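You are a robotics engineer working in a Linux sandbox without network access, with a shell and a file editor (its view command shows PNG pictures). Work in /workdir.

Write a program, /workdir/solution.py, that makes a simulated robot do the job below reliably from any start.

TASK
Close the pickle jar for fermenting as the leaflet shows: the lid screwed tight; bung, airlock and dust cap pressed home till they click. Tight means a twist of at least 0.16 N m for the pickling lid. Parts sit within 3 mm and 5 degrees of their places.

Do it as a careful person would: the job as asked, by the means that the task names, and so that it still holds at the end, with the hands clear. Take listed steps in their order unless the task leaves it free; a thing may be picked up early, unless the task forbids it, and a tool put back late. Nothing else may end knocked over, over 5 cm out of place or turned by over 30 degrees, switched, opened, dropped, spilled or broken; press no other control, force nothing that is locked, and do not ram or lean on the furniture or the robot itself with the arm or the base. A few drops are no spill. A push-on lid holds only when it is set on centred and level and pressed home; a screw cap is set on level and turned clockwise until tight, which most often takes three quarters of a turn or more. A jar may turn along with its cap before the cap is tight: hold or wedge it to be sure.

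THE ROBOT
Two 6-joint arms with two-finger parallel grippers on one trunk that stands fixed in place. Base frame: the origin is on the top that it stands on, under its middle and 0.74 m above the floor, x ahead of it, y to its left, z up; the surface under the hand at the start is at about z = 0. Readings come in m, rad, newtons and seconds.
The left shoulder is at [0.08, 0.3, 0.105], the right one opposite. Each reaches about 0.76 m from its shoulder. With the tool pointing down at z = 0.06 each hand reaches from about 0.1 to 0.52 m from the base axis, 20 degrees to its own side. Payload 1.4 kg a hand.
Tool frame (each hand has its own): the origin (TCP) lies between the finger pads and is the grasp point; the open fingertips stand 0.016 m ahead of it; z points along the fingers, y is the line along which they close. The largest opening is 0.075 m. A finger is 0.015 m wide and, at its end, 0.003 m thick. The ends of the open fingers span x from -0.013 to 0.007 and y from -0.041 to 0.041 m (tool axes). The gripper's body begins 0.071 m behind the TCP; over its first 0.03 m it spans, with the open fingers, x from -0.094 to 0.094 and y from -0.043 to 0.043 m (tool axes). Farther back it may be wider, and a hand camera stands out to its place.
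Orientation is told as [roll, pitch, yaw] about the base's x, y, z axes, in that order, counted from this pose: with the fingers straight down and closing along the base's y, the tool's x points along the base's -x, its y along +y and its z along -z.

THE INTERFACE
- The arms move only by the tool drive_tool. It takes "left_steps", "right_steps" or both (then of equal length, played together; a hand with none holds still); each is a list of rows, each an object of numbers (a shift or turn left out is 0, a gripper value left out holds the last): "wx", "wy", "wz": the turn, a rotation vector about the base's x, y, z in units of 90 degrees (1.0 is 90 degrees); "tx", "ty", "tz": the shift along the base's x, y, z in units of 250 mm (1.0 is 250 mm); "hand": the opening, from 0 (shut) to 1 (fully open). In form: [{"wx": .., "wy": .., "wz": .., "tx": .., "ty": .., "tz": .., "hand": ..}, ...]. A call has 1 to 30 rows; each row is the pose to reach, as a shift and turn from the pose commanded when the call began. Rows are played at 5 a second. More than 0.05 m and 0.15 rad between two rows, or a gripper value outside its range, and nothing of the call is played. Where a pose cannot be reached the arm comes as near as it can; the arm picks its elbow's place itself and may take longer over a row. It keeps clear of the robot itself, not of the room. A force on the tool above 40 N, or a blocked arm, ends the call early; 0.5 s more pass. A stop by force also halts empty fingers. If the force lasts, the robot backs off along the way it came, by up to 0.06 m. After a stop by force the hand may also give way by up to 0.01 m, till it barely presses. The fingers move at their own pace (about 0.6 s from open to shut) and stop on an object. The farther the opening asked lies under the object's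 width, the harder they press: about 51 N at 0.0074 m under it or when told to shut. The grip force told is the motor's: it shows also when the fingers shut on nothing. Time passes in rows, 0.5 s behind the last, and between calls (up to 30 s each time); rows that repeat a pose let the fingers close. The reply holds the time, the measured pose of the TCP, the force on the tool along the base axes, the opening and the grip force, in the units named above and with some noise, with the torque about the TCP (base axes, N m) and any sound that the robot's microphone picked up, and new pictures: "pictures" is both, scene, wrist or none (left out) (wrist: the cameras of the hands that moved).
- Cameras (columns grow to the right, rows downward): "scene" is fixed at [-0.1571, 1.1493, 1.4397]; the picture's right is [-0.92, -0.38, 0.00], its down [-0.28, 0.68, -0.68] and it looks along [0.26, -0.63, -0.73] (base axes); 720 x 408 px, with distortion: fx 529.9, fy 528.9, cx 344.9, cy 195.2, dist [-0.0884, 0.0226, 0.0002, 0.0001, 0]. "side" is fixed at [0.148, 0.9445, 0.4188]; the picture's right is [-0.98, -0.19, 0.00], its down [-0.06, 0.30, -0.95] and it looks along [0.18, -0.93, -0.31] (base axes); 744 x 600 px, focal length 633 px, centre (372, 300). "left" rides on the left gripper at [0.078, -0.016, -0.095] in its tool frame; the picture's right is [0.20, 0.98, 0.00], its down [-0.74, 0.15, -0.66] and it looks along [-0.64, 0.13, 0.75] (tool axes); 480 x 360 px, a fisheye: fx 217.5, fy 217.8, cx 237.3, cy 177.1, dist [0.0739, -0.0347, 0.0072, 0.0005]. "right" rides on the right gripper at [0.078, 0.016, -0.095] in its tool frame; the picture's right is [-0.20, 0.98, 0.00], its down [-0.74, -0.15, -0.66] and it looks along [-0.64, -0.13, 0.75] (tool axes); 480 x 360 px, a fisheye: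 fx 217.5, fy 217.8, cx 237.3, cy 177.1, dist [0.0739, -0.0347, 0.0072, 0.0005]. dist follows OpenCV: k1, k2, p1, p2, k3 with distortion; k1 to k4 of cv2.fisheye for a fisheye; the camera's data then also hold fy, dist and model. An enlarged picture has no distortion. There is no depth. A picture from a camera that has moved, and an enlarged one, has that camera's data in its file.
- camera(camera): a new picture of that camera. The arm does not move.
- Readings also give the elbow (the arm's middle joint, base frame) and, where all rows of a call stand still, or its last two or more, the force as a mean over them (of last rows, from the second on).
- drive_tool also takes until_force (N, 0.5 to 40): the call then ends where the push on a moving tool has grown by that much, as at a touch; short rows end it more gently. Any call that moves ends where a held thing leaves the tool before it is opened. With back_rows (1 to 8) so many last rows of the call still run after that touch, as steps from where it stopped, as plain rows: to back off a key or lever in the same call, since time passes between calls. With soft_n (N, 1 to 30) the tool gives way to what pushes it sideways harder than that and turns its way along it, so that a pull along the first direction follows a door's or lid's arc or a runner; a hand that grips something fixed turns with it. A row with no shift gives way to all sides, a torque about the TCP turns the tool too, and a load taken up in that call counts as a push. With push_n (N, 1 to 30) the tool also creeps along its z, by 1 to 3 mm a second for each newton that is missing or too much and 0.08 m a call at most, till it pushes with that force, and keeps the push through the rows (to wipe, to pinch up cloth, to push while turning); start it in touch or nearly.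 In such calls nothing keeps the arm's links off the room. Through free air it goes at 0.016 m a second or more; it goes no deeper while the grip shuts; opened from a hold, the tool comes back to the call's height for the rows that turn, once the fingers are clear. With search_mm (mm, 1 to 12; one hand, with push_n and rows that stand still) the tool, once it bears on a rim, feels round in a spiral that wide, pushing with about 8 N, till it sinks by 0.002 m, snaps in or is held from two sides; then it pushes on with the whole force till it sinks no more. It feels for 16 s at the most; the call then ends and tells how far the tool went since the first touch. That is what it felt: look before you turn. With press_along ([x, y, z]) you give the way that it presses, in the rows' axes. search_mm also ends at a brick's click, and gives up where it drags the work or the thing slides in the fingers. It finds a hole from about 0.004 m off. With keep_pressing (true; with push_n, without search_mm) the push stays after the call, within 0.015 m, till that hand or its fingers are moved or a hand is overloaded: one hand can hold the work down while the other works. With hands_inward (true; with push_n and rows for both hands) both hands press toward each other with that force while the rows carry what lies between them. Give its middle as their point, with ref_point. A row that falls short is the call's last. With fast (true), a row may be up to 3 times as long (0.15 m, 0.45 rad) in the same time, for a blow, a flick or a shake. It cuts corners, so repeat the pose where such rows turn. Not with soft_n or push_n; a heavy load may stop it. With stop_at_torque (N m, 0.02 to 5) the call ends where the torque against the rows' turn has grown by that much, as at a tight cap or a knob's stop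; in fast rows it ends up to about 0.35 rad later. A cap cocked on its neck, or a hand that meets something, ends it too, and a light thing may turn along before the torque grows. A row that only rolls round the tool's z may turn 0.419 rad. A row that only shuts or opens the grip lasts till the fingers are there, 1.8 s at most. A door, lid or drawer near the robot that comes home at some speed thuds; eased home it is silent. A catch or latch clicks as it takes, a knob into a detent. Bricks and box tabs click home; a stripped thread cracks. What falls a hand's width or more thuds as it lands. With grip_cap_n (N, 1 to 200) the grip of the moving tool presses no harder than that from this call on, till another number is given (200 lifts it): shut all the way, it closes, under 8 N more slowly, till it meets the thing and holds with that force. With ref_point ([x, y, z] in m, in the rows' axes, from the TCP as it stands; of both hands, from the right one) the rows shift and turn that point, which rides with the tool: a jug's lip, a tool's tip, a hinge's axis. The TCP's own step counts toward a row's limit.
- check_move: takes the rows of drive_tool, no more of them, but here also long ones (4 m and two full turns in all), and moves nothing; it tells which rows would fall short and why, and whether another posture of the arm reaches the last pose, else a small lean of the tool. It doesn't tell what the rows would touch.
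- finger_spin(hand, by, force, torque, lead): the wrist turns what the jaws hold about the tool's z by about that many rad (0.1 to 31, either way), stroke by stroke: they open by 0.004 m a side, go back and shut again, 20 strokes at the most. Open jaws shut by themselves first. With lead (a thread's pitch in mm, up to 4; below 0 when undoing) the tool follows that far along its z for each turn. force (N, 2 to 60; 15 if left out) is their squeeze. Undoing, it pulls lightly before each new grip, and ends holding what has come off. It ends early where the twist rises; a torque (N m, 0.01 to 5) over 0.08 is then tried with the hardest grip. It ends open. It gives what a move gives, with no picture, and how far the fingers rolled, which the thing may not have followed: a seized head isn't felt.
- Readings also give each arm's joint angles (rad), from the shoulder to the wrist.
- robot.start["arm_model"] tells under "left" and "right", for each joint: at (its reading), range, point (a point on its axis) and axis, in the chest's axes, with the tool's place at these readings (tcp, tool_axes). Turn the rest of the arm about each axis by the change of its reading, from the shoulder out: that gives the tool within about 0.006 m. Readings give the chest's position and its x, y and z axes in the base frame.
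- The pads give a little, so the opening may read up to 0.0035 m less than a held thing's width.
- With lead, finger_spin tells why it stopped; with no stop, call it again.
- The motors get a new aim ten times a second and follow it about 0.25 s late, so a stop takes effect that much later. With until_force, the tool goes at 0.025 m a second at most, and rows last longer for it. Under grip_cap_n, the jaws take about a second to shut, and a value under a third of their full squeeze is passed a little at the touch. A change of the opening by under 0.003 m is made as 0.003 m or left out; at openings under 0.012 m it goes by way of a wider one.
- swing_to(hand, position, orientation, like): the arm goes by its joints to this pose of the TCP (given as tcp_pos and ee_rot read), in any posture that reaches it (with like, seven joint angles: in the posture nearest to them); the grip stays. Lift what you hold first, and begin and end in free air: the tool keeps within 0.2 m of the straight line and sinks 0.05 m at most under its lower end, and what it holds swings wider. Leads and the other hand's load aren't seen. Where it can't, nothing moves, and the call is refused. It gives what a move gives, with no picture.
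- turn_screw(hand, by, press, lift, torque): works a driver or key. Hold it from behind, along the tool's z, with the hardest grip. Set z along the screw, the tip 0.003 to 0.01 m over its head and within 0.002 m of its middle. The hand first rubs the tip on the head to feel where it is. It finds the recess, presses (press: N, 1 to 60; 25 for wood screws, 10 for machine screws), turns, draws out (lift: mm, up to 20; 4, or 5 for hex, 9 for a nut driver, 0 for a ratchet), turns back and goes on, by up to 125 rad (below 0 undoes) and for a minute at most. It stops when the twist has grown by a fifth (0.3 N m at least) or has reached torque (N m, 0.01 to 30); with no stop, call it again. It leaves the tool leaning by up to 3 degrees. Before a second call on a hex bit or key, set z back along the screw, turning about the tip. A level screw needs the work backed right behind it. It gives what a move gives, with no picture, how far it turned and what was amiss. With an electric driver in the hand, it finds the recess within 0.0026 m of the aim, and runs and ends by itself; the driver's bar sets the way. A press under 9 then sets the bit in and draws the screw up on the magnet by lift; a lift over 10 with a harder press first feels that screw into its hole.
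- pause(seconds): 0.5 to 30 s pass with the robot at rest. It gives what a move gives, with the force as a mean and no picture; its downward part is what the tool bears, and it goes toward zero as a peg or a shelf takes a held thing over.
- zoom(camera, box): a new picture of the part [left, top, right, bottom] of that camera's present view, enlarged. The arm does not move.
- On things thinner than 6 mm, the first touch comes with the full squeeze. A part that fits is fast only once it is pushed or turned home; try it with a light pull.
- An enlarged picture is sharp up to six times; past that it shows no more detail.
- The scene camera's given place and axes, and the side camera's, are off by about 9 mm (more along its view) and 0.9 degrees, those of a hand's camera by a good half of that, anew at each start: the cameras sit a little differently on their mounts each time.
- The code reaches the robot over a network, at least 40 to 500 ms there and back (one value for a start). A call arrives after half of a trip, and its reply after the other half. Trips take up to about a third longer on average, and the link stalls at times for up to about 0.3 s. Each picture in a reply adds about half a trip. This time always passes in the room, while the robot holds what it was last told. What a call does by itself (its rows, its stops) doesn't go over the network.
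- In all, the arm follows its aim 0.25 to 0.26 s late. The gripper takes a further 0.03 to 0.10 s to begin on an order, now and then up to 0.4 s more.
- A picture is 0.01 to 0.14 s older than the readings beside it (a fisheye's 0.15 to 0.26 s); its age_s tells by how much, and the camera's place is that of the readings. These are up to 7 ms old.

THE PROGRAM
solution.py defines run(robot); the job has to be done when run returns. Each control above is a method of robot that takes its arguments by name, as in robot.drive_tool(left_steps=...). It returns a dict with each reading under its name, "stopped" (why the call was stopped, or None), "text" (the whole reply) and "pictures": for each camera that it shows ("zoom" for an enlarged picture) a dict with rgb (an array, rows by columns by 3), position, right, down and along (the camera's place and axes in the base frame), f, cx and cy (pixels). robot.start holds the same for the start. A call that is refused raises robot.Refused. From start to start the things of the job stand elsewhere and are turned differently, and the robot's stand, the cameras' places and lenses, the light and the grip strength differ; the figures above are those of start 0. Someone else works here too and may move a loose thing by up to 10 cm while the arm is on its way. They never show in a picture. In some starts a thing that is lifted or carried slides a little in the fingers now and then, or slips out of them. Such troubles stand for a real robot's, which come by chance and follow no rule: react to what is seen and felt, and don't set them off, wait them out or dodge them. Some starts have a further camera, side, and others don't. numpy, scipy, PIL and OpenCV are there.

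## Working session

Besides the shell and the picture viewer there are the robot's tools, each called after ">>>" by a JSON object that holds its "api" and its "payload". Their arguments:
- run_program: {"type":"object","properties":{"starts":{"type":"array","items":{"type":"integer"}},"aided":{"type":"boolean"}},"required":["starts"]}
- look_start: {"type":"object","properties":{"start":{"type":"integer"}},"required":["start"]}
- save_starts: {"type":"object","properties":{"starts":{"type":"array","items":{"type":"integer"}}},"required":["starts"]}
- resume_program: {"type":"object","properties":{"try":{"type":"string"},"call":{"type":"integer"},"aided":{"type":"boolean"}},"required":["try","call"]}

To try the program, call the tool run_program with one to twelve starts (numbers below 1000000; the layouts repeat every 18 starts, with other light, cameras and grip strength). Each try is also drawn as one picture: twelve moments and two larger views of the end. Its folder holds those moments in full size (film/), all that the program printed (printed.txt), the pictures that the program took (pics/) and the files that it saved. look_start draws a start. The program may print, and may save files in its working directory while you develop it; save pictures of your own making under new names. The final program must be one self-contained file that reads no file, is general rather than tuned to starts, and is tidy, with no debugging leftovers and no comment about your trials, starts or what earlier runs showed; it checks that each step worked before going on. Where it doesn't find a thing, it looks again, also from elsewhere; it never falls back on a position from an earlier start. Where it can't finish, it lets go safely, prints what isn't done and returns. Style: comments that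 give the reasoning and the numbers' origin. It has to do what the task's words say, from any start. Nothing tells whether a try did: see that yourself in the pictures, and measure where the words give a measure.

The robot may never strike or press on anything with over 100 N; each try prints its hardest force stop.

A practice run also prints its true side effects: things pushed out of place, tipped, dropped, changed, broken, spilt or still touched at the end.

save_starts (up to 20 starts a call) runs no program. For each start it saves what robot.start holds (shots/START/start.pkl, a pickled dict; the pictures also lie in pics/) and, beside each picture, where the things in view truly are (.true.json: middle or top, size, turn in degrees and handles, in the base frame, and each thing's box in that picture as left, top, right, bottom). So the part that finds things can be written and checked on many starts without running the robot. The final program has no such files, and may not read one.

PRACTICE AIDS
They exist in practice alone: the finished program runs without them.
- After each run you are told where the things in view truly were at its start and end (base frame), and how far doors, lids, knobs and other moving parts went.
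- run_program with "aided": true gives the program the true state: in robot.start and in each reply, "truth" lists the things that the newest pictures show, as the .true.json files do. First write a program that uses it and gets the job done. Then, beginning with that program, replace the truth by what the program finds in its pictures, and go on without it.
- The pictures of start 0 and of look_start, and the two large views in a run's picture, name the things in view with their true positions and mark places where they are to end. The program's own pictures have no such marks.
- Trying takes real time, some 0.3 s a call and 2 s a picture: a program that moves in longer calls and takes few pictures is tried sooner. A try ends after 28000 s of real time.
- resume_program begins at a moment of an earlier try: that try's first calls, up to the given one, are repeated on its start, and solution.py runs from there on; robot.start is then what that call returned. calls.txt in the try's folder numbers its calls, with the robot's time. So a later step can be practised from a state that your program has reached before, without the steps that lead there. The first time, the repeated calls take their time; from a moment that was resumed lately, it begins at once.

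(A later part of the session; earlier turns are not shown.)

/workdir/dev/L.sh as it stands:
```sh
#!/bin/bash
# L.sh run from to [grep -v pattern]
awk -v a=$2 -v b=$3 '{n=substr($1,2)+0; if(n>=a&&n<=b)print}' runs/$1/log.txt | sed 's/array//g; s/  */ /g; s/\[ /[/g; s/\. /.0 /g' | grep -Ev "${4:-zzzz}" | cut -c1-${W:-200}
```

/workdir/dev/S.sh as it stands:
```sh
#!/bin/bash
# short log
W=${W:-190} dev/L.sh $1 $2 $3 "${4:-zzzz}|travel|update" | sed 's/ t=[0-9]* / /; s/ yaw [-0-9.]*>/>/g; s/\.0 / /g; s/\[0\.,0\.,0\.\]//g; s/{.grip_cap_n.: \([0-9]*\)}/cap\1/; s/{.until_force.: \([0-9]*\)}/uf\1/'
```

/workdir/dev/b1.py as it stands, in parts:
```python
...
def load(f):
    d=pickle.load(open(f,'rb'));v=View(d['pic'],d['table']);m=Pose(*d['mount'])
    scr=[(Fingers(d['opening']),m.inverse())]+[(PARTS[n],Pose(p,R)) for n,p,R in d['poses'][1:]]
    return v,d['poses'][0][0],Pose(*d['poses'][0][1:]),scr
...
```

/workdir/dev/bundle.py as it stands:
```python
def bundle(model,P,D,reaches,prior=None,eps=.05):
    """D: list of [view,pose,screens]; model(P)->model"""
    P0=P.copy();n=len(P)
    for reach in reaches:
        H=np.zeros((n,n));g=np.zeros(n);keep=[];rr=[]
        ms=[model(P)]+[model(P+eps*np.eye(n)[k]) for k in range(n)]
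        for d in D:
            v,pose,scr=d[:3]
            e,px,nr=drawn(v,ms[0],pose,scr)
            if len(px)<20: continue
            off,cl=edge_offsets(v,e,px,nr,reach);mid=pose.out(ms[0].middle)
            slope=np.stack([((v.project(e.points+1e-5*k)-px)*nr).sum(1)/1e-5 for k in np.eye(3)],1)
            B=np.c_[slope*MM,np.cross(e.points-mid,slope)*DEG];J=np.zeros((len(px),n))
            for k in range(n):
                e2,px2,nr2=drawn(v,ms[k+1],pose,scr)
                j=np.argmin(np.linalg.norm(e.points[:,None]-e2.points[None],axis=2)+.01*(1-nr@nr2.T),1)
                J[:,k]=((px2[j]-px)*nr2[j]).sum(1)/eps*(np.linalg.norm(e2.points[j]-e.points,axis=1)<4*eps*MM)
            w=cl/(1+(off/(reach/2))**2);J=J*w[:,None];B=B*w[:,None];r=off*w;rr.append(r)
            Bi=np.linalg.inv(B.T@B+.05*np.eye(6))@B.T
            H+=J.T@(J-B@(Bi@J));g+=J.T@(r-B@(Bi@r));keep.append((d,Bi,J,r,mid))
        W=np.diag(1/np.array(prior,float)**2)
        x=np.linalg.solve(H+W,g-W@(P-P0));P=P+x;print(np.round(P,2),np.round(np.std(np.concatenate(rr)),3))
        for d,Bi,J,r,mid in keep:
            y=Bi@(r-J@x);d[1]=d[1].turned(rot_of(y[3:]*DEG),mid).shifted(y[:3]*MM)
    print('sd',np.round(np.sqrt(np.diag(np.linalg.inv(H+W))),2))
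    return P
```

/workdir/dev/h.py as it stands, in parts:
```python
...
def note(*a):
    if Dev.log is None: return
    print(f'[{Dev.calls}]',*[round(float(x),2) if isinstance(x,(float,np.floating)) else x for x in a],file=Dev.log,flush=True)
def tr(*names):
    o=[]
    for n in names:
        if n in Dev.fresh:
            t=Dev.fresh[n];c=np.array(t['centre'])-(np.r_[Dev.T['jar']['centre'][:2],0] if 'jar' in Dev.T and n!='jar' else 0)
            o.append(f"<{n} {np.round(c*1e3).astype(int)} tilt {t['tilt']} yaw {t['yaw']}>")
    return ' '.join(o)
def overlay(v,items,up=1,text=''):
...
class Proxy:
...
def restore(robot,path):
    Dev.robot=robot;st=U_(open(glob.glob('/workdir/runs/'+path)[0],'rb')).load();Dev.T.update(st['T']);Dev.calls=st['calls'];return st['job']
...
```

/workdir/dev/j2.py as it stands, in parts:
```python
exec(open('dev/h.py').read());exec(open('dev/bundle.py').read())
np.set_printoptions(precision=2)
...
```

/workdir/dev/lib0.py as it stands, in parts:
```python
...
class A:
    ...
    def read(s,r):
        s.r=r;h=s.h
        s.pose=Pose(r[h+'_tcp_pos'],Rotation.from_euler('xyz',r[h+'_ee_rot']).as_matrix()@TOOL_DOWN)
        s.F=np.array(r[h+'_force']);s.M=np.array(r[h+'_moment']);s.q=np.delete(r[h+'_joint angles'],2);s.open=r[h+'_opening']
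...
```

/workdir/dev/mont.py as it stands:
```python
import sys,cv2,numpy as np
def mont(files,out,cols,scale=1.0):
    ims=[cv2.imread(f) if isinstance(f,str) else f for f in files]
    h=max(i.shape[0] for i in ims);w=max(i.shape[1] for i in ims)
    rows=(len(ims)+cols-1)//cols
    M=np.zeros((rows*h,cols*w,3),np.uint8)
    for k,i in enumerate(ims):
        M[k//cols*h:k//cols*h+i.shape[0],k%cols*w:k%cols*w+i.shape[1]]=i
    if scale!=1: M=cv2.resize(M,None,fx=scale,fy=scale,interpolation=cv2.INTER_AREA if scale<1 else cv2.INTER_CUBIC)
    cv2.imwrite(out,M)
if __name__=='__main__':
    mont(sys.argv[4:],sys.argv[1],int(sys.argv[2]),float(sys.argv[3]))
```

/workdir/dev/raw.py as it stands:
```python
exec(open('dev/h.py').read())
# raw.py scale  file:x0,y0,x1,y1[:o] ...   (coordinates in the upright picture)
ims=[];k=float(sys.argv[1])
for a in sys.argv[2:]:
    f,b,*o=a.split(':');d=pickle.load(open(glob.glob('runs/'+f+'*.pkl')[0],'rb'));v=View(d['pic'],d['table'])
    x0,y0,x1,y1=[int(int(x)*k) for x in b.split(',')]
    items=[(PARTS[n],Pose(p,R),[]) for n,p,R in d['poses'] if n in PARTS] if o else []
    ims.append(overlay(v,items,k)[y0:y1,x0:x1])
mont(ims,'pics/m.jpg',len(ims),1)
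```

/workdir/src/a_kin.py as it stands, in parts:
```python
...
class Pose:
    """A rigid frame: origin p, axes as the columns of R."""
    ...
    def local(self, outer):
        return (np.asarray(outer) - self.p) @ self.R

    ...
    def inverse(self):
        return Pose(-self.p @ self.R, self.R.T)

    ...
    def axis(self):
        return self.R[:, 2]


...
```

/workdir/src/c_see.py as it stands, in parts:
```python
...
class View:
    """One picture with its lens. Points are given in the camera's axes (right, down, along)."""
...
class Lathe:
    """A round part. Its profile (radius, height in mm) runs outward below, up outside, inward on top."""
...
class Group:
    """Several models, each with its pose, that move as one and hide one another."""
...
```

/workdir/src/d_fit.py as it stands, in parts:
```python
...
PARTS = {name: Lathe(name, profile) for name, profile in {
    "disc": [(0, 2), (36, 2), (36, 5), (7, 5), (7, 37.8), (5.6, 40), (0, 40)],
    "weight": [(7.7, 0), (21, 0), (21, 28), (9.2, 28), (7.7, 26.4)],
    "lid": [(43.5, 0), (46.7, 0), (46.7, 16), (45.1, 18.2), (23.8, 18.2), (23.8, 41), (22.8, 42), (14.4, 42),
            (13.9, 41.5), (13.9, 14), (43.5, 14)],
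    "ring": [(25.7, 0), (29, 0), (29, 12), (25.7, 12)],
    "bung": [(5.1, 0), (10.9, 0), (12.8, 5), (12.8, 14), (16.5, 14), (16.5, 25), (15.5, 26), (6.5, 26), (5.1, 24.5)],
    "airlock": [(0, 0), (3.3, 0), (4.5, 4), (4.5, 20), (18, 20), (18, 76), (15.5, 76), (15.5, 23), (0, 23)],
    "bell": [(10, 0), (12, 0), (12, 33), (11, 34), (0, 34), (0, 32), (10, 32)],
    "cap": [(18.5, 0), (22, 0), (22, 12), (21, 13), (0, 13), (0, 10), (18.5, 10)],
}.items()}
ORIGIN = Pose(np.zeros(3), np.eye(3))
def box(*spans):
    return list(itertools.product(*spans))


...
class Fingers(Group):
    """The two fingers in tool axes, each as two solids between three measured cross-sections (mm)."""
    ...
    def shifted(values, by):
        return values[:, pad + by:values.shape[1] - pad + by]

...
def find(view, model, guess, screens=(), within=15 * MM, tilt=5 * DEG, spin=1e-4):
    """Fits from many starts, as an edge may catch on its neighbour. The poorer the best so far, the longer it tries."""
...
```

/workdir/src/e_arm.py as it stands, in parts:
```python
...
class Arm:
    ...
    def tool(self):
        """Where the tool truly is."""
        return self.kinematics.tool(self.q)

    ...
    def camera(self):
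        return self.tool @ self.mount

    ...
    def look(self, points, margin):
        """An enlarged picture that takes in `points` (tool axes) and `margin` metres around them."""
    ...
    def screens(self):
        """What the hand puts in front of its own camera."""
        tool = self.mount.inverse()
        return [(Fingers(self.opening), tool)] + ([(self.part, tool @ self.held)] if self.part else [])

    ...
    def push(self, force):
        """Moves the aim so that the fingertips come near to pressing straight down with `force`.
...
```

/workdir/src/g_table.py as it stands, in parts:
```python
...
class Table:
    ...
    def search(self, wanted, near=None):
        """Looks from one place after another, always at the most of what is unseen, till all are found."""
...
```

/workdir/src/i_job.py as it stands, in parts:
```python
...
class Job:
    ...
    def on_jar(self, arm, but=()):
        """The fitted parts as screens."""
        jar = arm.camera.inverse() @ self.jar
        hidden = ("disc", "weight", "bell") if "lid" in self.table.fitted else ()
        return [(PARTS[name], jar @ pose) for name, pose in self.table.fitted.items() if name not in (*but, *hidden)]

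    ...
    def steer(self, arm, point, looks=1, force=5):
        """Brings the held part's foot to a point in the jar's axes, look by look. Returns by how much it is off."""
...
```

View /workdir/pics/m.jpg

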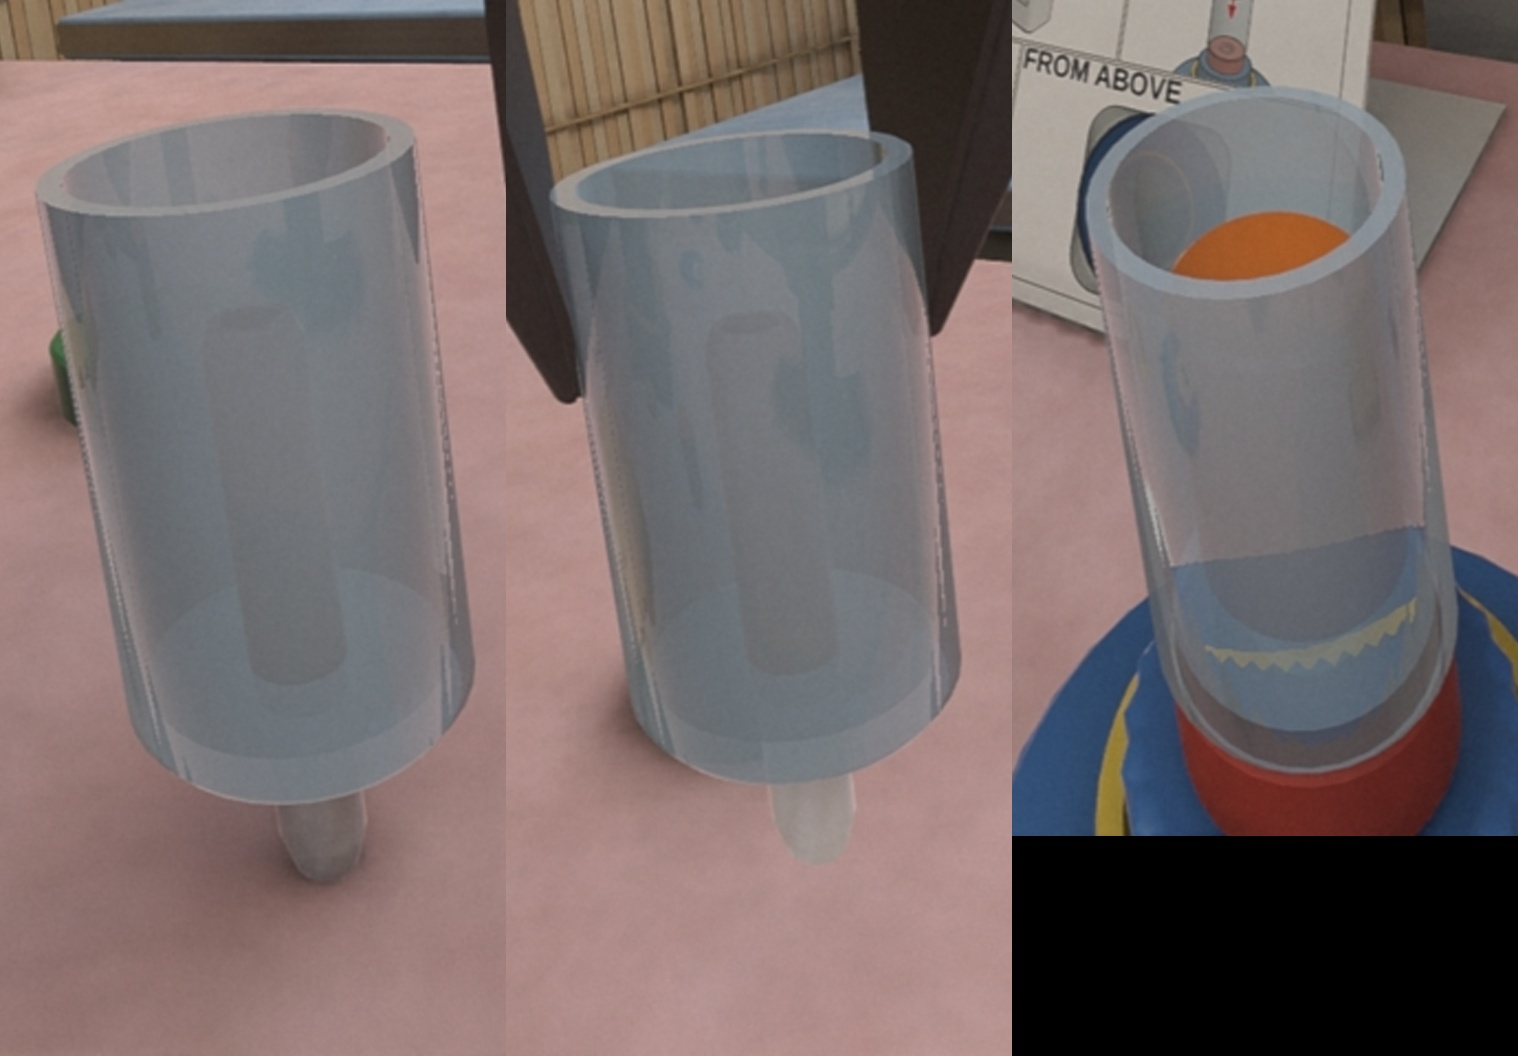

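```bash
cd /workdir && cat > dev/j3.py <<'E'
exec(open('dev/h.py').read());exec(open('dev/bundle.py').read().replace("P=P+x;print(","P=P+x;reach==reaches[-1] and print("))
np.set_printoptions(precision=2)
name=sys.argv[1]
M=dict(airlock=(lambda P:Lathe('airlock',[(0,0),(P[0],0),(P[1],P[2]),(P[1],P[3]),(P[4],P[3]),(P[4],76),(P[5],76),(P[5],23),(0,23)]),[2.5,4.5,6,19,18,15.5],[1,1,3,3,.1,1]),
 cap=(lambda P:Lathe('cap',[(18.5,0),(P[0],0),(P[0],P[1]),(P[2],P[3]),(0,P[3]),(0,10),(18.5,10)]),[22,12,21,13],[.01,1,1,1]),
 bell=(lambda P:Lathe('bell',[(10,0),(P[0],0),(P[0],P[1]),(0,P[1]),(0,31),(10,31)]),[12,33.5],[.01,1]),
 bung=(lambda P:Lathe('bung',[(5.1,0),(P[0],0),(P[1],P[2]),(P[1],P[3]),(P[4],P[3]),(P[4],P[5]),(P[6],26),(P[7],26),(P[8],P[9])]),[10.9,12.8,5,14,16.5,25,15.5,6.5,5.1,24.5],[1,1,2,1,.1,1,1,1,1,1]),
 lid=(lambda P:Lathe('lid',[(43.5,0),(P[0],0),(P[0],P[1]),(P[2],P[3]),(P[4],P[3]),(P[4],P[5]),(P[6],42),(P[7],42),(P[8],P[9]),(P[8],14),(43.5,14)]),[46.7,16,45.1,18.2,23.8,41,22.8,14.4,13.9,41.5],[.01,1,1,1,1,1,1,1,1,1]))[name]
D=[]
for f in sorted(glob.glob(f'runs/01[45]_*/o/*_{name}.pkl')+glob.glob(f'runs/01[45]_*/o/*_{name}_held.pkl')+glob.glob(f'runs/01[45]_*/o/*_stroke.pkl')[::4]*(name=='lid')):
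    d=pickle.load(open(f,'rb'));v=View(d['pic'],d['table']);m=Pose(*d['mount']);p=Pose(*d['poses'][0][1:])
    if np.linalg.norm(p.p)<.25: D.append([v,p,[(Fingers(d['opening']),m.inverse())],p])
P=bundle(M[0],np.array(M[1],float),D,(8,6,6,5,4,4,3,3,2.1,2.1,2),M[2])
print(len(D),'depth change',np.array([np.linalg.norm(d[1].p)-np.linalg.norm(d[3].p) for d in D])/MM)
mont([overlay(v,[(M[0](P),p,s)]) for v,p,s,_ in D[1::3][:3]],f'pics/{name}.jpg',3,1)
E
for n in airlock cap bell bung lid; do echo $n; python dev/j3.py $n; done; python dev/mont.py pics/m.jpg 1 1 pics/airlock.jpg pics/lid.jpg
```

```text
airlock
[ 4.22  4.25  6.03 20.03 17.94 15.49] 0.256
sd [0.09 0.09 3.   0.14 0.05 0.05]
12 depth change [-0.27 -0.28 -0.62 -0.3  -0.29 -0.25 -0.48 -0.7  -0.31 -0.39 -0.69 -0.37]
cap
[22.   12.12 21.06 13.22] 0.186
sd [0.01 0.03 0.03 0.03]
4 depth change [0.57 0.63 0.62 1.2 ]
bell
[11.99 33.05] 0.297
sd [0.01 0.06]
4 depth change [-0.15 -0.49 -0.73 -0.89]
bung
[10.98 12.75  4.95 13.95 16.45 24.96 15.45  6.54  5.12 24.49] 0.192
sd [0.03 0.02 0.09 0.02 0.02 0.01 0.02 0.03 0.02 0.02]
16 depth change [-0.16 -0.07 -0.05 -1.48 -0.06  0.01  0.01  0.37 -0.2  -0.08 -0.22 -2.3  -0.17 -0.06 -0.05  0.5 ]
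lid
[46.7  15.94 44.97 18.04 23.67 40.9  22.46 14.37 13.4  40.99] 0.251
sd [0.01 0.02 0.02 0.01 0.02 0.03 0.03 0.03 0.03 0.03]
23 depth change [-0.24 -0.21 -0.2  -0.12 -0.05 -0.19 -0.24 -0.23 -0.06 -0.19 -0.21 -0.21 -0.2  -0.21 -0.23 -0.24 -0.23 -0.17 -0.2  -0.27 -0.21 -0.17 -0.18]
```

View /workdir/pics/m.jpg

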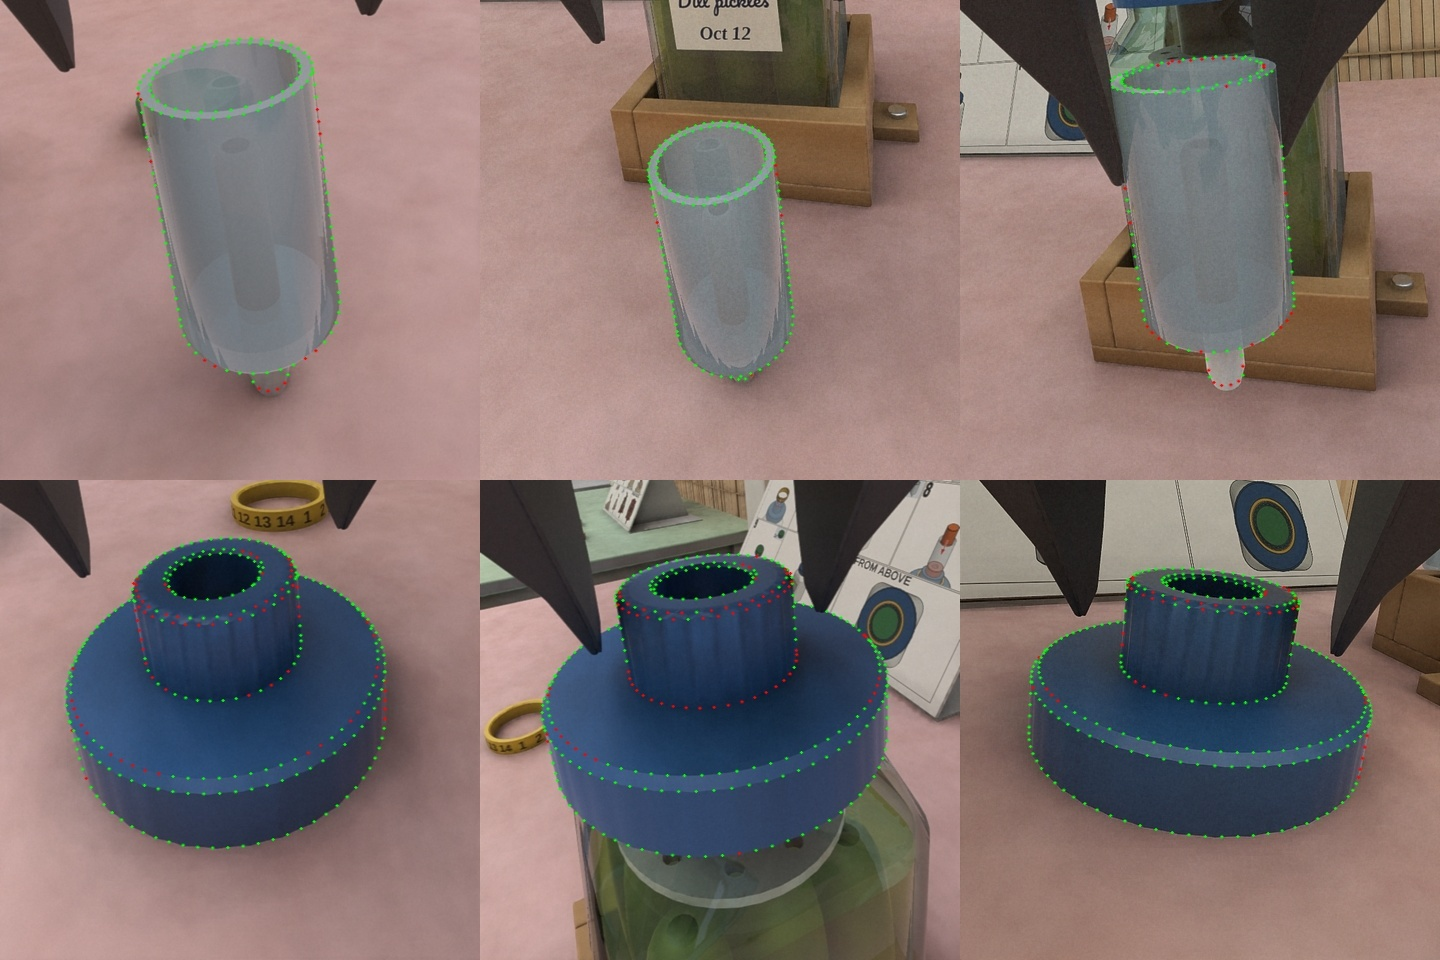

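```bash
cd /workdir && python - <<'E'
s=open('src/d_fit.py').read()
s=s.replace("""(46.7, 16), (45.1, 18.2), (23.8, 18.2), (23.8, 41), (22.8, 42), (14.4, 42),
            (13.9, 41.5), (13.9, 14), (43.5, 14)]""","""(46.7, 16), (45, 18), (23.7, 18), (23.7, 41), (22.5, 42), (14.4, 42),
            (13.4, 41), (13.4, 14), (43.5, 14)]""")
s=s.replace("[(10, 0), (12, 0), (12, 33), (11, 34), (0, 34), (0, 32), (10, 32)]","[(10, 0), (12, 0), (12, 33), (0, 33), (0, 31), (10, 31)]")
s=s.replace("(22, 12), (21, 13), (0, 13),","(22, 12.1), (21, 13.2), (0, 13.2),")
open('src/d_fit.py','w').write(s)
E
cat > dev/j4.py <<'E'
exec(open('dev/h.py').read());exec(open('dev/bundle.py').read().replace("P=P+x;print(","P=P+x;reach in (4,2) and print("))
np.set_printoptions(precision=2)
def G(P):
    r,ri,zb,zt,zu=P
    A=Lathe('airlock',[(0,zb),(r,zb),(r,zt),(ri,zt),(ri,zb+3),(0,zb+3)])
    return Group([(PARTS['lid'],ORIGIN.shifted(.149*UP)),(PARTS['bung'],ORIGIN.shifted(zu*MM*UP)),(A,ORIGIN)],.2*UP)
D=[]
for f in sorted(glob.glob('runs/014_start0/o/225_airlock_jar.pkl')+glob.glob('runs/014_start0/o/*_bell_jar.pkl')+glob.glob('runs/014_start0/o/26[02]_cap_jar.pkl')):
    d=pickle.load(open(f,'rb'));v=View(d['pic'],d['table']);m=Pose(*d['mount']);p=Pose(*d['poses'][0][1:])
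    scr=[(Fingers(d['opening']),m.inverse()),(PARTS['ring'],p@ORIGIN.shifted([.0014,0,.167]))]+[(PARTS[n],Pose(a,R)) for n,a,R in d['poses'][1:]]
    L=Group([(PARTS['lid'],ORIGIN.shifted(.149*UP))],.17*UP)
    F=find(v,L,p,scr+[(PARTS['bung'],p@ORIGIN.shifted(.1785*UP)),(PARTS['airlock'],p@ORIGIN.shifted(.185*UP))],5*MM,3*DEG);print(f,F.support)
    D.append([v,F.pose,scr])
P=bundle(G,np.array([17.4,15,206.5,260.5,178.4]),D,(8,6,6,5,4,3,3,2.1,2.1,2),[1,1,2,2,1])
mont([overlay(v,[(G(P),p,s)]) for v,p,s in D[::3][:3]],f'pics/m.jpg',3,1)
E
python dev/j4.py
```

```text
runs/014_start0/o/225_airlock_jar.pkl 0.64952445
runs/014_start0/o/238_bell_jar.pkl 0.6807803
runs/014_start0/o/240_bell_jar.pkl 0.6712554
runs/014_start0/o/242_bell_jar.pkl 0.65859205
runs/014_start0/o/244_bell_jar.pkl 0.63284904
runs/014_start0/o/247_bell_jar.pkl 0.6386675
runs/014_start0/o/260_cap_jar.pkl 0.6090868
runs/014_start0/o/262_cap_jar.pkl 0.67020315
[ 17.48  15.18 205.27 259.01 178.27] 0.655
[ 17.51  15.15 205.68 259.71 178.  ] 0.322
sd [0.03 0.06 0.11 0.09 0.07]
```

View /workdir/pics/m.jpg

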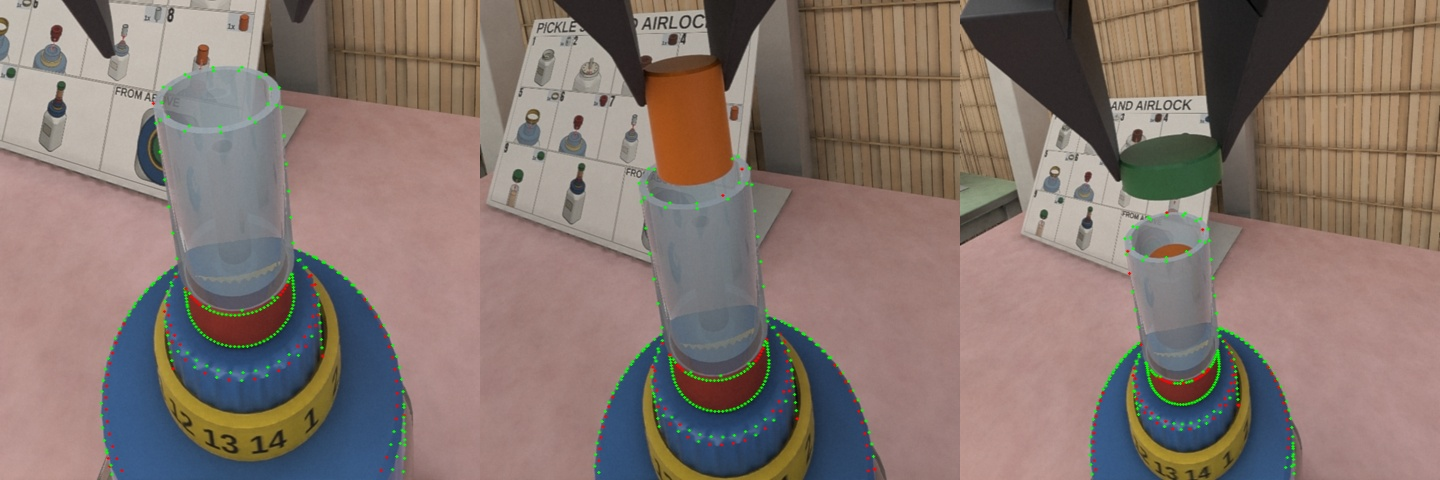

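```bash
cd /workdir && cat > dev/rel.py <<'E'
import re,sys,glob,numpy as np
np.set_printoptions(precision=1,suppress=True)
R={}
for r in sys.argv[1:]:
  for f in sorted(glob.glob(f'runs/{r}*/log.txt')):
    for l in open(f):
        m=re.search(r'REL \[([^\]]*)\].*<(\w+) \[([^\]]*)\]',l)
        if m: R.setdefault(m[2],{}).setdefault(f,[]).append(np.array(m[1].split(),float)-np.array(m[3].split(),float))
for n,d in R.items():
    a=np.vstack([np.vstack(v) for v in d.values()])
    print(n,len(a),'mean',a.mean(0),'sd',a.std(0),'worst',max((np.abs(v).max().round(1),f[5:-8]) for f,v in d.items()))
E
python dev/rel.py 014; dev/S.sh 014_start0 226 272 'lag|held|jar sup' | grep -E 'REL|measure|cap2|stopped' | cut -c1-130;  dev/S.sh 014_start3 196 212 'measure|held' | cut -c1-170
```

```text
disc 25 mean [ 0.4  0.1 -0.5] sd [0.3 0.4 0.3] worst (np.float64(1.0), '014_start3')
weight 28 mean [ 0.4 -0.  -0.3] sd [0.3 0.4 0.3] worst (np.float64(1.0), '014_start6')
lid 19 mean [ 0.4 -0.  -0.6] sd [0.3 0.4 0.3] worst (np.float64(1.5), '014_start9')
ring 19 mean [-0.2  0.2 -0.2] sd [0.3 0.4 0.3] worst (np.float64(1.0), '014_start6')
bung 23 mean [ 0.1  0.2 -0.4] sd [1.  0.5 0.7] worst (np.float64(4.1), '014_start6')
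airlock 42 mean [ 2.7  1.9 -1. ] sd [0.4 0.4 0.3] worst (np.float64(3.5), '014_start6')
bell 4 mean [-0.4 -0.2 -1.1] sd [0.2 0.4 0.5] worst (np.float64(2.0), '014_start0')
cap 15 mean [-3.4 -2.4 -1.2] sd [0.9 0.6 0.5] worst (np.float64(4.7), '014_start0')
[228] measure bell sup 0.9 187 wob 0.17 moved [0.2 0 -0.3] axis [-1.5 -1 ] err [-4.2 -3.1 -2.4] off [-0 0.7 -0.5 2.4 0.5 -3.9] 
[230] measure bell sup 0.76 178 wob 0.12 moved [-0 1.6 0.3] axis [-0.2 -0.2] err [-4.3 -2 -1.8] off [-0 0.8 -0.6 2.6 0.7 -3.7] 
[232] measure bell sup 0.74 175 wob 0.11 moved [1 -0.2 0.1] axis [0.1 -0.1] err [-2.8 -2.2 -1.3] off [-0 0.8 -0.7 2.6 0.8 -3.7] 
[234] r 3r   cap25 -> [256.3,-182.1,41.2] F [-0.3,0.,-0.6] M [0.01,0.02,0.02] o 23.1 22.9 
[238] REL [-0.4 4.4 298.3] foot [-0.1 4.6 281.3] axis [-0.9 -0.8] <bell [0 4 299] tilt 0>
[240] REL [-0.7 0.7 287 ] foot [-0.7 0.7 270 ] axis [0.1 0.1] <bell [0 1 288] tilt 1>
[242] REL [0.7 -0.3 279.2] foot [0.6 -0.4 262.2] axis [0.3 0.3] <bell [1 0 280] tilt 2>
[244] REL [-0.3 -1.7 256 ] foot [-0.1 -1.6 239 ] axis [-0.6 -0.2] <bell [0 -1 258] tilt 2>
[245] r 3r   cap200 -> [347.2,-69.5,283.1] F [0.4,0.3,0.4] M [0.,0.01,-0.03] o 36.1 0 
[250] measure cap sup 0.81 201 wob 0.2 moved [-1.9 1 1.9] axis [-0.7 1.7] err [-2 -5.9 -0.4] off [-0 0.9 -0.7 1.8 0.1 -2.6] 
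[252] measure cap sup 0.82 190 wob 0.1 moved [-0.1 0.4 0.1] axis [-0.1 0.5] err [-2.4 -4.2 -0.6] off [-0 0.9 -0.7 2 -0.2 -2.5] 
[254] measure cap sup 0.88 187 wob 0.09 moved [-0.4 0.1 0.2] axis [-0.1 0.1] err [-2.9 -3.8 -0.4] off [-0 0.9 -0.7 2.1 -0.3 -2.5] 
[256] r 3r   cap200 -> [320.2,-415.8,22.7] F [-1.1,-0.5,0.5] M [-0.02,-0.01,-0.01] o 42.4 50.9 
[260] REL [8.4 -1.4 286.8] foot [8.7 -1.4 280.3] axis [-2.2 -0.3] <cap [11 1 288] tilt 1>
[262] REL [2.4 1.6 277.1] foot [2.4 1.5 270.6] axis [0.2 0.8] <cap [4 3 277] tilt 2>
[264] REL [-1.2 0.9 267 ] foot [-1.2 0.9 260.5] axis [-0.1 -0.1] <cap [1 3 268] tilt 2>
[266] REL [0.3 1.4 270.3] foot [0.4 1.5 263.8] axis [-0.5 -0.3] <cap [3 3 272] tilt 1>
[268] REL [-0.6 0.6 270.7] foot [-0.6 0.6 264.2] axis [-0.2 -0.2] <cap [2 2 271] tilt 2>
[269] r 7r [0.7,0.1,-14.2] [-0.2,0.3,-0.2] uf5 -> [347.9,-67.6,283.4] F [-0.2,-0.7,-1.3] M [0.03,-0.04,0.02] o 42.4 50.8 stopped i
[270] REL [-0 0.5 265.7] foot [0 0.5 259.2] axis [-0.4 -0.3] <cap [3 3 267] tilt 2>
[196] l 15r [188.,151.9,155.] [-3.6,1.3,79.] -> [354.1,-65.2,250.4] F [-1.4,1.1,-2.4] M [-0.03,-0.01,-0.02] o 29.2 51.1 
[196] lag [1.1 -0.2 -1.1] [-0.2 -0 -0.3]
[197] jar sup 0.7 255 wob 0.2 moved [-5.2 -3.2 -0.9] axis [-0.4 -0.5] err [-1 -2.3 -0.4] off [0 0.4 -0.1 1.8 -2.9 0.4]
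[197] REL [4.9 4.6 226.2] foot [4.9 4.6 213.2] axis [0.1 0.3] <bung [5 4 227] tilt 1>
[198] l 7r [-5.,-4.5,-12.] [0.4,-0.1,-1.4] uf8 -> [349.1,-69.2,235.9] F [1.3,-1.5,0.9] M [0.02,0.02,-0.03] o 31.1 51.1 
[198] lag [1.5 -0.5 1.4] [-0 -0.2 -0.7]
[199] jar sup 0.72 222 wob 0.13 moved [-1.8 -1.1 0.4] axis [-0.2 0 ] err [-6.6 -7.1 -0.7] off [0 0.4 -0.1 1.6 -3 0.9]
[199] REL [1.4 2.1 211.3] foot [1.3 2.1 198.3] axis [0.3 -0.1] <bung [1 2 211] tilt 1>
[200] l 3r [-1.7,-1.6,-4.3] [-0.1,-0.2,-0.6] uf8 -> [347.8,-71.4,233.] F [1.2,-1.3,1.4] M [0.03,0.02,0.04] o 31.1 50.7 
[200] lag [0.8 -0.4 -0 ] [0.1 -0.3 -0.8]
[201] jar sup 0.75 217 wob 0.12 moved [0.2 -0 -0.3] axis [-0.1 0 ] err [-8.9 -8 -0.4] off [0 0.4 -0.1 1.7 -3.1 0.9]
[201] REL [0.1 -0 208.4] foot [0.1 -0 195.4] axis [0.2 -0 ] <bung [0 0 209] tilt 1>
[201] STATE bung_over
[202] l 9r [0.1,0.1,-18.6] [-0.,-0.1,-0.2] uf5 -> [348.3,-70.8,215.6] F [0.8,-0.4,4.7] M [0.05,0.03,0.02] o 31.1 51.1 
[202] lag [1 -0.9 -1.3] [-0.1 -0.1 -0.7]
[203] jar sup 0.76 189 wob 0.1 moved [0.8 0.4 -0.5] axis [-0 -0.] err [-8.9 -8 -0.7] off [0 0.4 -0.1 1.8 -3.2 1 ]
[203] REL [-0 -0.2 191.5] foot [0 -0.2 178.5] axis [-0.2 0.1] <bung [0 -1 191] tilt 0>
[204] l 5r [1.1,0.8,-1.4] [0.3,-0.1,0.2] -> [348.9,-70.5,215.3] F [0.,-0.3,3.3] M [0.06,0.02,-0.03] o 31.1 51.6 
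[204] lag [0.9 -0.3 -2.3] [0 0.3 -0.7]
[205] l 9r [-6.4,9.3,-14.] [3.2,2.3,0.1] -> [349.1,-70.1,213.5] F [-1.6,2.3,9.3] M [-0.01,0.03,-0.03] o 31.1 51 
[205] lag [-10.2 0 -14.5] [0.2 3.9 -0.6]
[206] l 11r [-13.2,17.,-17.7] [5.1,3.9,-0.] -> [347.1,-69.,210.8] F [-0.3,0.5,17.4] M [-0.03,-0.01,0.01] o 31.1 50.7 
[206] lag [-29.6 1 -29.5] [0.2 9.7 -0.5]
[207] l 7r [-5.,6.4,-5.4] [1.8,1.4,-0.] -> [345.8,-68.7,208.2] F [0.3,0.6,18.1] M [-0.13,0.,0.] o 31.1 50.4 
[207] lag [-36.7 1.8 -32.3] [0.2 11.5 -0.4]
[208] l 8r [-6.7,9.4,-7.3] [2.6,1.9,0.] -> [345.6,-67.9,206.8] F [0.6,-0.9,21.3] M [-0.14,-0.04,-0.03] o 31.1 51 
[208] lag [-47.5 1.9 -38.2] [0.3 14.7 -0.4]
[209] l 7r [-3.2,5.9,-5.9] [1.8,1.1,0.1] -> [346.6,-67.2,202.7] F [0.8,-2.3,20.] M [-0.06,-0.07,-0.11] o 30.7 50.7 {'heard': 'snap'}
[209] lag [-54.2 1.9 -40 ] [0.5 16.3 -0.3]
[210] l 6r [-1.9,-0.4,-3.8] [0.3,0.7,-0.2] -> [345.8,-68.3,201.] F [1.,-1.2,24.6] M [-0.09,-0.06,-0.1] o 30.7 50.5 
[210] lag [-55.4 1.3 -42.1] [0.1 17 -0.3]
[211] jar sup 0.41 164 wob 0.1 moved [-0.4 -0.8 -1.7] axis [4.5 -3 ] err [-8.2 -7.6 -1 ] off [0 0.3 -0.2 1.8 -3.2 1 ]
```

```bash
cd /workdir && python - <<'E'
s=open('src/d_fit.py').read()
s=s.replace("[(0, 0), (3.3, 0), (4.5, 4), (4.5, 20), (18, 20), (18, 76), (15.5, 76), (15.5, 23), (0, 23)]","[(0, 0), (3, 0), (4.4, 4), (4.4, 21.6), (17.5, 21.6), (17.5, 76), (15.1, 76), (15.1, 25), (0, 25)]")
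open('src/d_fit.py','w').write(s)
E
sed -i 's/\[2.5,4.5,6,19,18,15.5\],\[1,1,3,3,.1,1\]/[3,4.4,4,21.6,17.5,15.1],[1,1,3,3,.01,1]/' dev/j3.py; python dev/j3.py airlock
cat > dev/j5.py <<'E'
exec(open('dev/h.py').read())
for f in sorted(glob.glob('runs/014_start0/o/*_bell_jar.pkl')+glob.glob('runs/014_start0/o/2[67]*_cap_jar.pkl')+glob.glob('runs/014_start6/o/24*airlock_jar.pkl')):
    d=pickle.load(open(f,'rb'));v=View(d['pic'],d['table']);m=Pose(*d['mount']);p=Pose(*d['poses'][0][1:]);n=d['poses'][1][0];h=Pose(*d['poses'][1][1:])
    up=.001*('start0' in f)
    fing=[(Fingers(d['opening']),m.inverse())]
    H=find(v,PARTS[n],h,fing,5*MM,3*DEG)
    L=Group([(PARTS[k],ORIGIN.shifted(z*UP)) for k,z in (('lid',.149),('bung',.177+up),('airlock',.183+up)) if k!=n],.18*UP)
    F=find(v,L,p,fing+[(PARTS['ring'],p@ORIGIN.shifted([.0014,0,.167])),(PARTS[n],H.pose)],5*MM,3*DEG)
    rel=F.pose.inverse()@H.pose;t=np.array(d['fresh'][n]['centre'])-np.r_[d['T']['jar']['centre'][:2],0]
    print(f[5:],round(F.support,2),round(H.support,2),(rel.out(PARTS[n].middle)-t)/MM,rel.axis[:2]/DEG,d['fresh'][n]['tilt'])
E
python dev/j5.py
```

```text
[ 3.52  4.14  2.07 21.52 17.5  15.06] 0.253
sd [0.08 0.05 0.43 0.07 0.01 0.08]
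12 depth change [-4.   -3.34 -3.11 -3.04 -4.2  -3.41 -3.22 -3.42 -4.7  -3.74 -3.72 -3.5 ]
014_start0/o/238_bell_jar.pkl 0.79 0.98 [ 1.2  1.  -1. ] [-1.5 -1.3] 0
014_start0/o/240_bell_jar.pkl 0.78 0.98 [ 1.   0.5 -1.5] [-0.6 -0.3] 1
014_start0/o/242_bell_jar.pkl 0.77 0.98 [ 0.8  0.2 -0.9] [-0.4 -0.1] 2
014_start0/o/244_bell_jar.pkl 0.78 0.64 [ 1.6  0.5 -1.7] [-0.8 -0.1] 2Traceback (most recent call last):
  File "/workdir/dev/j5.py", line 3, in <module>
    d=pickle.load(open(f,'rb'));v=View(d['pic'],d['table']);m=Pose(*d['mount']);p=Pose(*d['poses'][0][1:]);n=d['poses'][1][0];h=Pose(*d['poses'][1][1:])
                                                                                                             ~~~~~~~~~~^^^
IndexError: list index out of range
```

```bash
cd /workdir && sed -i 's/(0, 0), (3, 0), (4.4, 4), (4.4, 21.6), (17.5, 21.6)/(0, 0), (3.3, 0), (4.2, 3), (4.2, 21.5), (17.5, 21.5)/' src/d_fit.py; sed -i "s/glob.glob('runs\/014_start0\/o\/\*_bell_jar.pkl')+//" dev/j5.py; python dev/j5.py; python dev/raw.py 2 014_start0/o/254_cap:90,120,390,400:o 014_start0/o/258_cap:90,120,390,400:o;  grep -E 'held (bell|cap)' runs/014_start0/log.txt | head -8 | cut -c1-150
```

```text
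014_start0/o/260_cap_jar.pkl 0.77 0.81 [ 1.9  0.9 -1.2] [-0.9  1. ] 1
014_start0/o/262_cap_jar.pkl 0.77 0.87 [ 1.7  0.7 -0.6] [1.1 1.7] 2
014_start0/o/264_cap_jar.pkl 0.77 0.89 [ 1.7  0.4 -0.8] [1.2 1.1] 2
014_start0/o/266_cap_jar.pkl 0.77 0.87 [ 1.5  0.9 -1.5] [1.  0.8] 1
014_start0/o/268_cap_jar.pkl 0.76 0.87 [ 1.8  1.3 -0.2] [1.3 0.9] 2
014_start0/o/270_cap_jar.pkl 0.73 0.85 [ 1.  -0.3 -1.1] [1.1 0.7] 2
014_start0/o/273_cap_jar.pkl 0.72 0.87 [ 0.7 -0.1 -0.6] [1.8 1.3] 3
014_start0/o/275_cap_jar.pkl 0.69 0.86 [ 0.2  0.3 -0.9] [2.2 1.6] 3
014_start0/o/277_cap_jar.pkl 0.69 0.86 [ 1.  -0.3 -1.1] [1.3 0.9] 2
014_start6/o/243_airlock_jar.pkl 0.74 0.85 [ 0.3  0.5 -0.9] [-0.4  0.2] 1
014_start6/o/245_airlock_jar.pkl 0.75 0.87 [-0.9  0.4 -0.7] [0.2 0.7] 1
014_start6/o/247_airlock_jar.pkl 0.76 0.89 [-0.2  0.4 -1. ] [0.2 0.6] 1
014_start6/o/249_airlock_jar.pkl 0.74 0.88 [ 0.2  0.1 -0.1] [-0.1  0.4] 1
[236] held bell sup 0.8 143 wob 0.12 moved [ 0.4 -0.4 -0.2] 0.54 pinch 1.6 29.68 <bell [ -84 -107   76] tilt 0 yaw -38.0>
[238] held bell sup 0.96 143 wob 0.07 moved [-0. -0.  0.] 0.01 pinch 1.6 29.67 <bell [  0   4 299] tilt 0 yaw -50.0>
[240] held bell sup 0.97 142 wob 0.07 moved [-0. -0.  0.] 0.01 pinch 1.6 29.68 <bell [  0   1 288] tilt 1 yaw -50.0>
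[242] held bell sup 0.96 142 wob 0.07 moved [ 0. -0.  0.] 0.01 pinch 1.6 29.69 <bell [  1   0 280] tilt 2 yaw -50.0>
[244] held bell sup 0.93 87 wob 0.07 moved [ 0. -0.  0.] 0.02 pinch 1.6 29.7 <bell [  0  -1 258] tilt 2 yaw -50.0>
[258] held cap sup 0.82 151 wob 0.05 moved [0.2 0.1 0.1] 0.13 pinch 0.4 9.86 <cap [ -21 -357   65] tilt 0 yaw 67.0>
[260] held cap sup 0.83 151 wob 0.07 moved [-0. -0. -0.] 0.02 pinch 0.4 9.83 <cap [ 11   1 288] tilt 1 yaw 132.0>
[262] held cap sup 0.86 151 wob 0.06 moved [-0. -0.  0.] 0.02 pinch 0.4 9.83 <cap [  4   3 277] tilt 2 yaw 131.0>
```

View /workdir/pics/m.jpg

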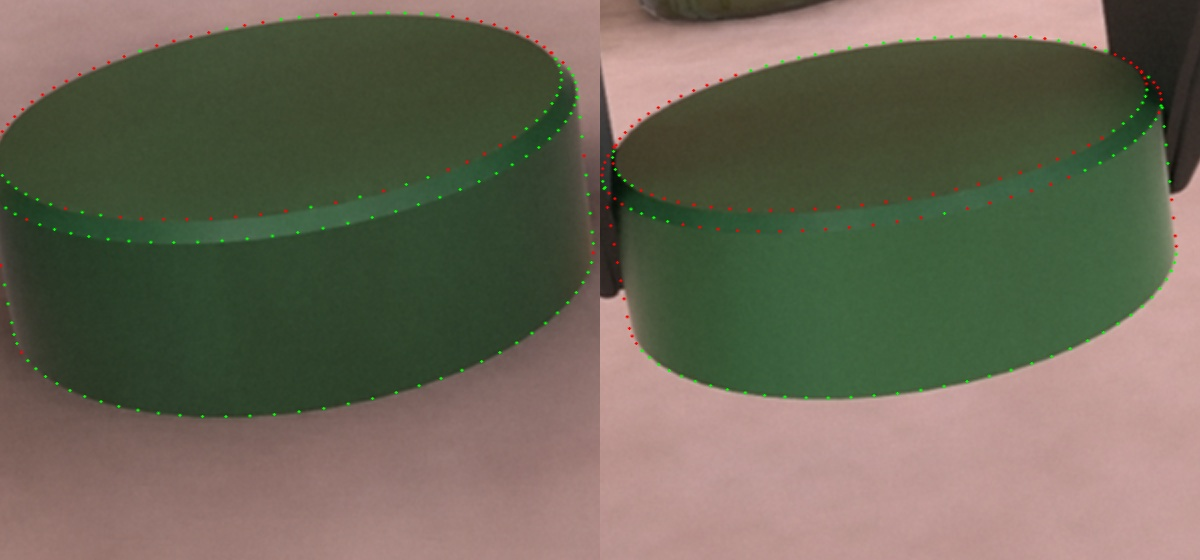

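```bash
cd /workdir && sed -i 's/(22, 0), (22, 12.1), (21, 13.2), (0, 13.2),/(21.7, 0), (21.7, 12), (20.7, 13), (0, 13),/; s/(12, 0), (12, 33), (0, 33),/(11.9, 0), (11.9, 32.8), (0, 32.8),/' src/d_fit.py
cat > solution.py <<'E'
exec(open('/workdir/dev/h.py').read())
def run(robot):
    job=restore(Proxy(robot),'014_start0/state_176_*.pkl');arm=job.arms[1]
    job.steer(arm,177*MM*UP)
    def see():
        v=arm.look(arm.tool.local(job.jar.out(MM*np.array(box((-33,33),(-33,33),(149,203))))),9*MM)
        scr=arm.screens()+job.on_jar(arm,['lid']);g=arm.camera.inverse()@job.jar@job.table.fitted['lid']
        H=find(v,arm.part,arm.mount.inverse()@arm.held,scr[:1],2*MM,2*DEG)
        g=H.pose@ORIGIN.shifted(-.0285*UP)
        F=find(v,PARTS['lid'],g,scr[:2]+[(PARTS['ring'],g@ORIGIN.shifted(.018*UP))],3*MM,2*DEG)
        r=F.pose.inverse()@H.pose;note('SEE',F.support,H.support,np.round(r.p[2]/MM+149,2),r.p/MM,r.axis[:2]/DEG,tr('bung'))
    see()
    for force in (6, 11, 15, 19, 22, 25, 28, 31):
        if arm.push(force) or "snap" in arm.heard: break
    arm.push(force);see()
    for f in (22,18,14,10,7,4,2,0,-2,-4,-6,-9,-12,-15):
        arm.push(f)
        if f in (14,4,-2) or 'pop' in arm.heard: see()
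        if 'pop' in arm.heard: break
E
```

```text
(no output)
```

>>> {"api": "resume_program", "payload": {"try": "014_start0", "call": 176, "aided": true}}

```text
start 0: the program ran to its end; ended at 344 s after 15 calls; force stops 0; side effects: pj lid is still touched; pj bung is still touched; picture: runs/015_start0/film.png
truly, at the start (base frame, m): pressing disc middle [0.39, 0.095, 0.02], turned -143.0 degrees; stoneware weight middle [0.457, 0.36, 0.014], turned -89.0 degrees; day ring middle [0.261, 0.198, 0.006], turned 167.0 degrees; airlock bell middle [0.259, -0.182, 0.017], turned -38.0 degrees; pickling lid middle [0.168, 0.085, 0.021], turned -165.0 degrees; rubber bung middle [0.533, -0.233, 0.013], turned -75.0 degrees; airlock middle [0.225, -0.331, 0.038], turned 50.0 degrees; dust cap middle [0.323, -0.414, 0.007], turned 67.0 degrees; airlock block middle [0.39, -0.29, 0.014], turned -90.0 degrees; pickle jar middle [0.35, -0.07, 0.086], turned -90.0 degrees; pickling leaflet middle [0.66, 0.245, 0.133], turned -92.0 degrees; canning jar middle [0.7, -0.49, 0.059], turned -76.0 degrees; canning jar middle [0.67, -0.6, 0.059], turned -101.0 degrees
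truly, at the end (base frame, m): pressing disc middle [0.351, -0.069, 0.14], turned -148.0 degrees; stoneware weight middle [0.35, -0.069, 0.139], turned -151.0 degrees; day ring middle [0.351, -0.07, 0.173], turned 137.0 degrees; airlock bell middle [0.259, -0.182, 0.017], turned -38.0 degrees; pickling lid middle [0.35, -0.07, 0.17], turned 68.0 degrees; rubber bung middle [0.35, -0.07, 0.191], turned -43.0 degrees; airlock middle [0.225, -0.331, 0.038], turned 50.0 degrees; dust cap middle [0.323, -0.414, 0.007], turned 67.0 degrees; pickle jar middle [0.35, -0.07, 0.086], turned -92.0 degrees; airlock block middle [0.39, -0.29, 0.014], turned -90.0 degrees; pickling leaflet middle [0.66, 0.245, 0.133], turned -92.0 degrees
```

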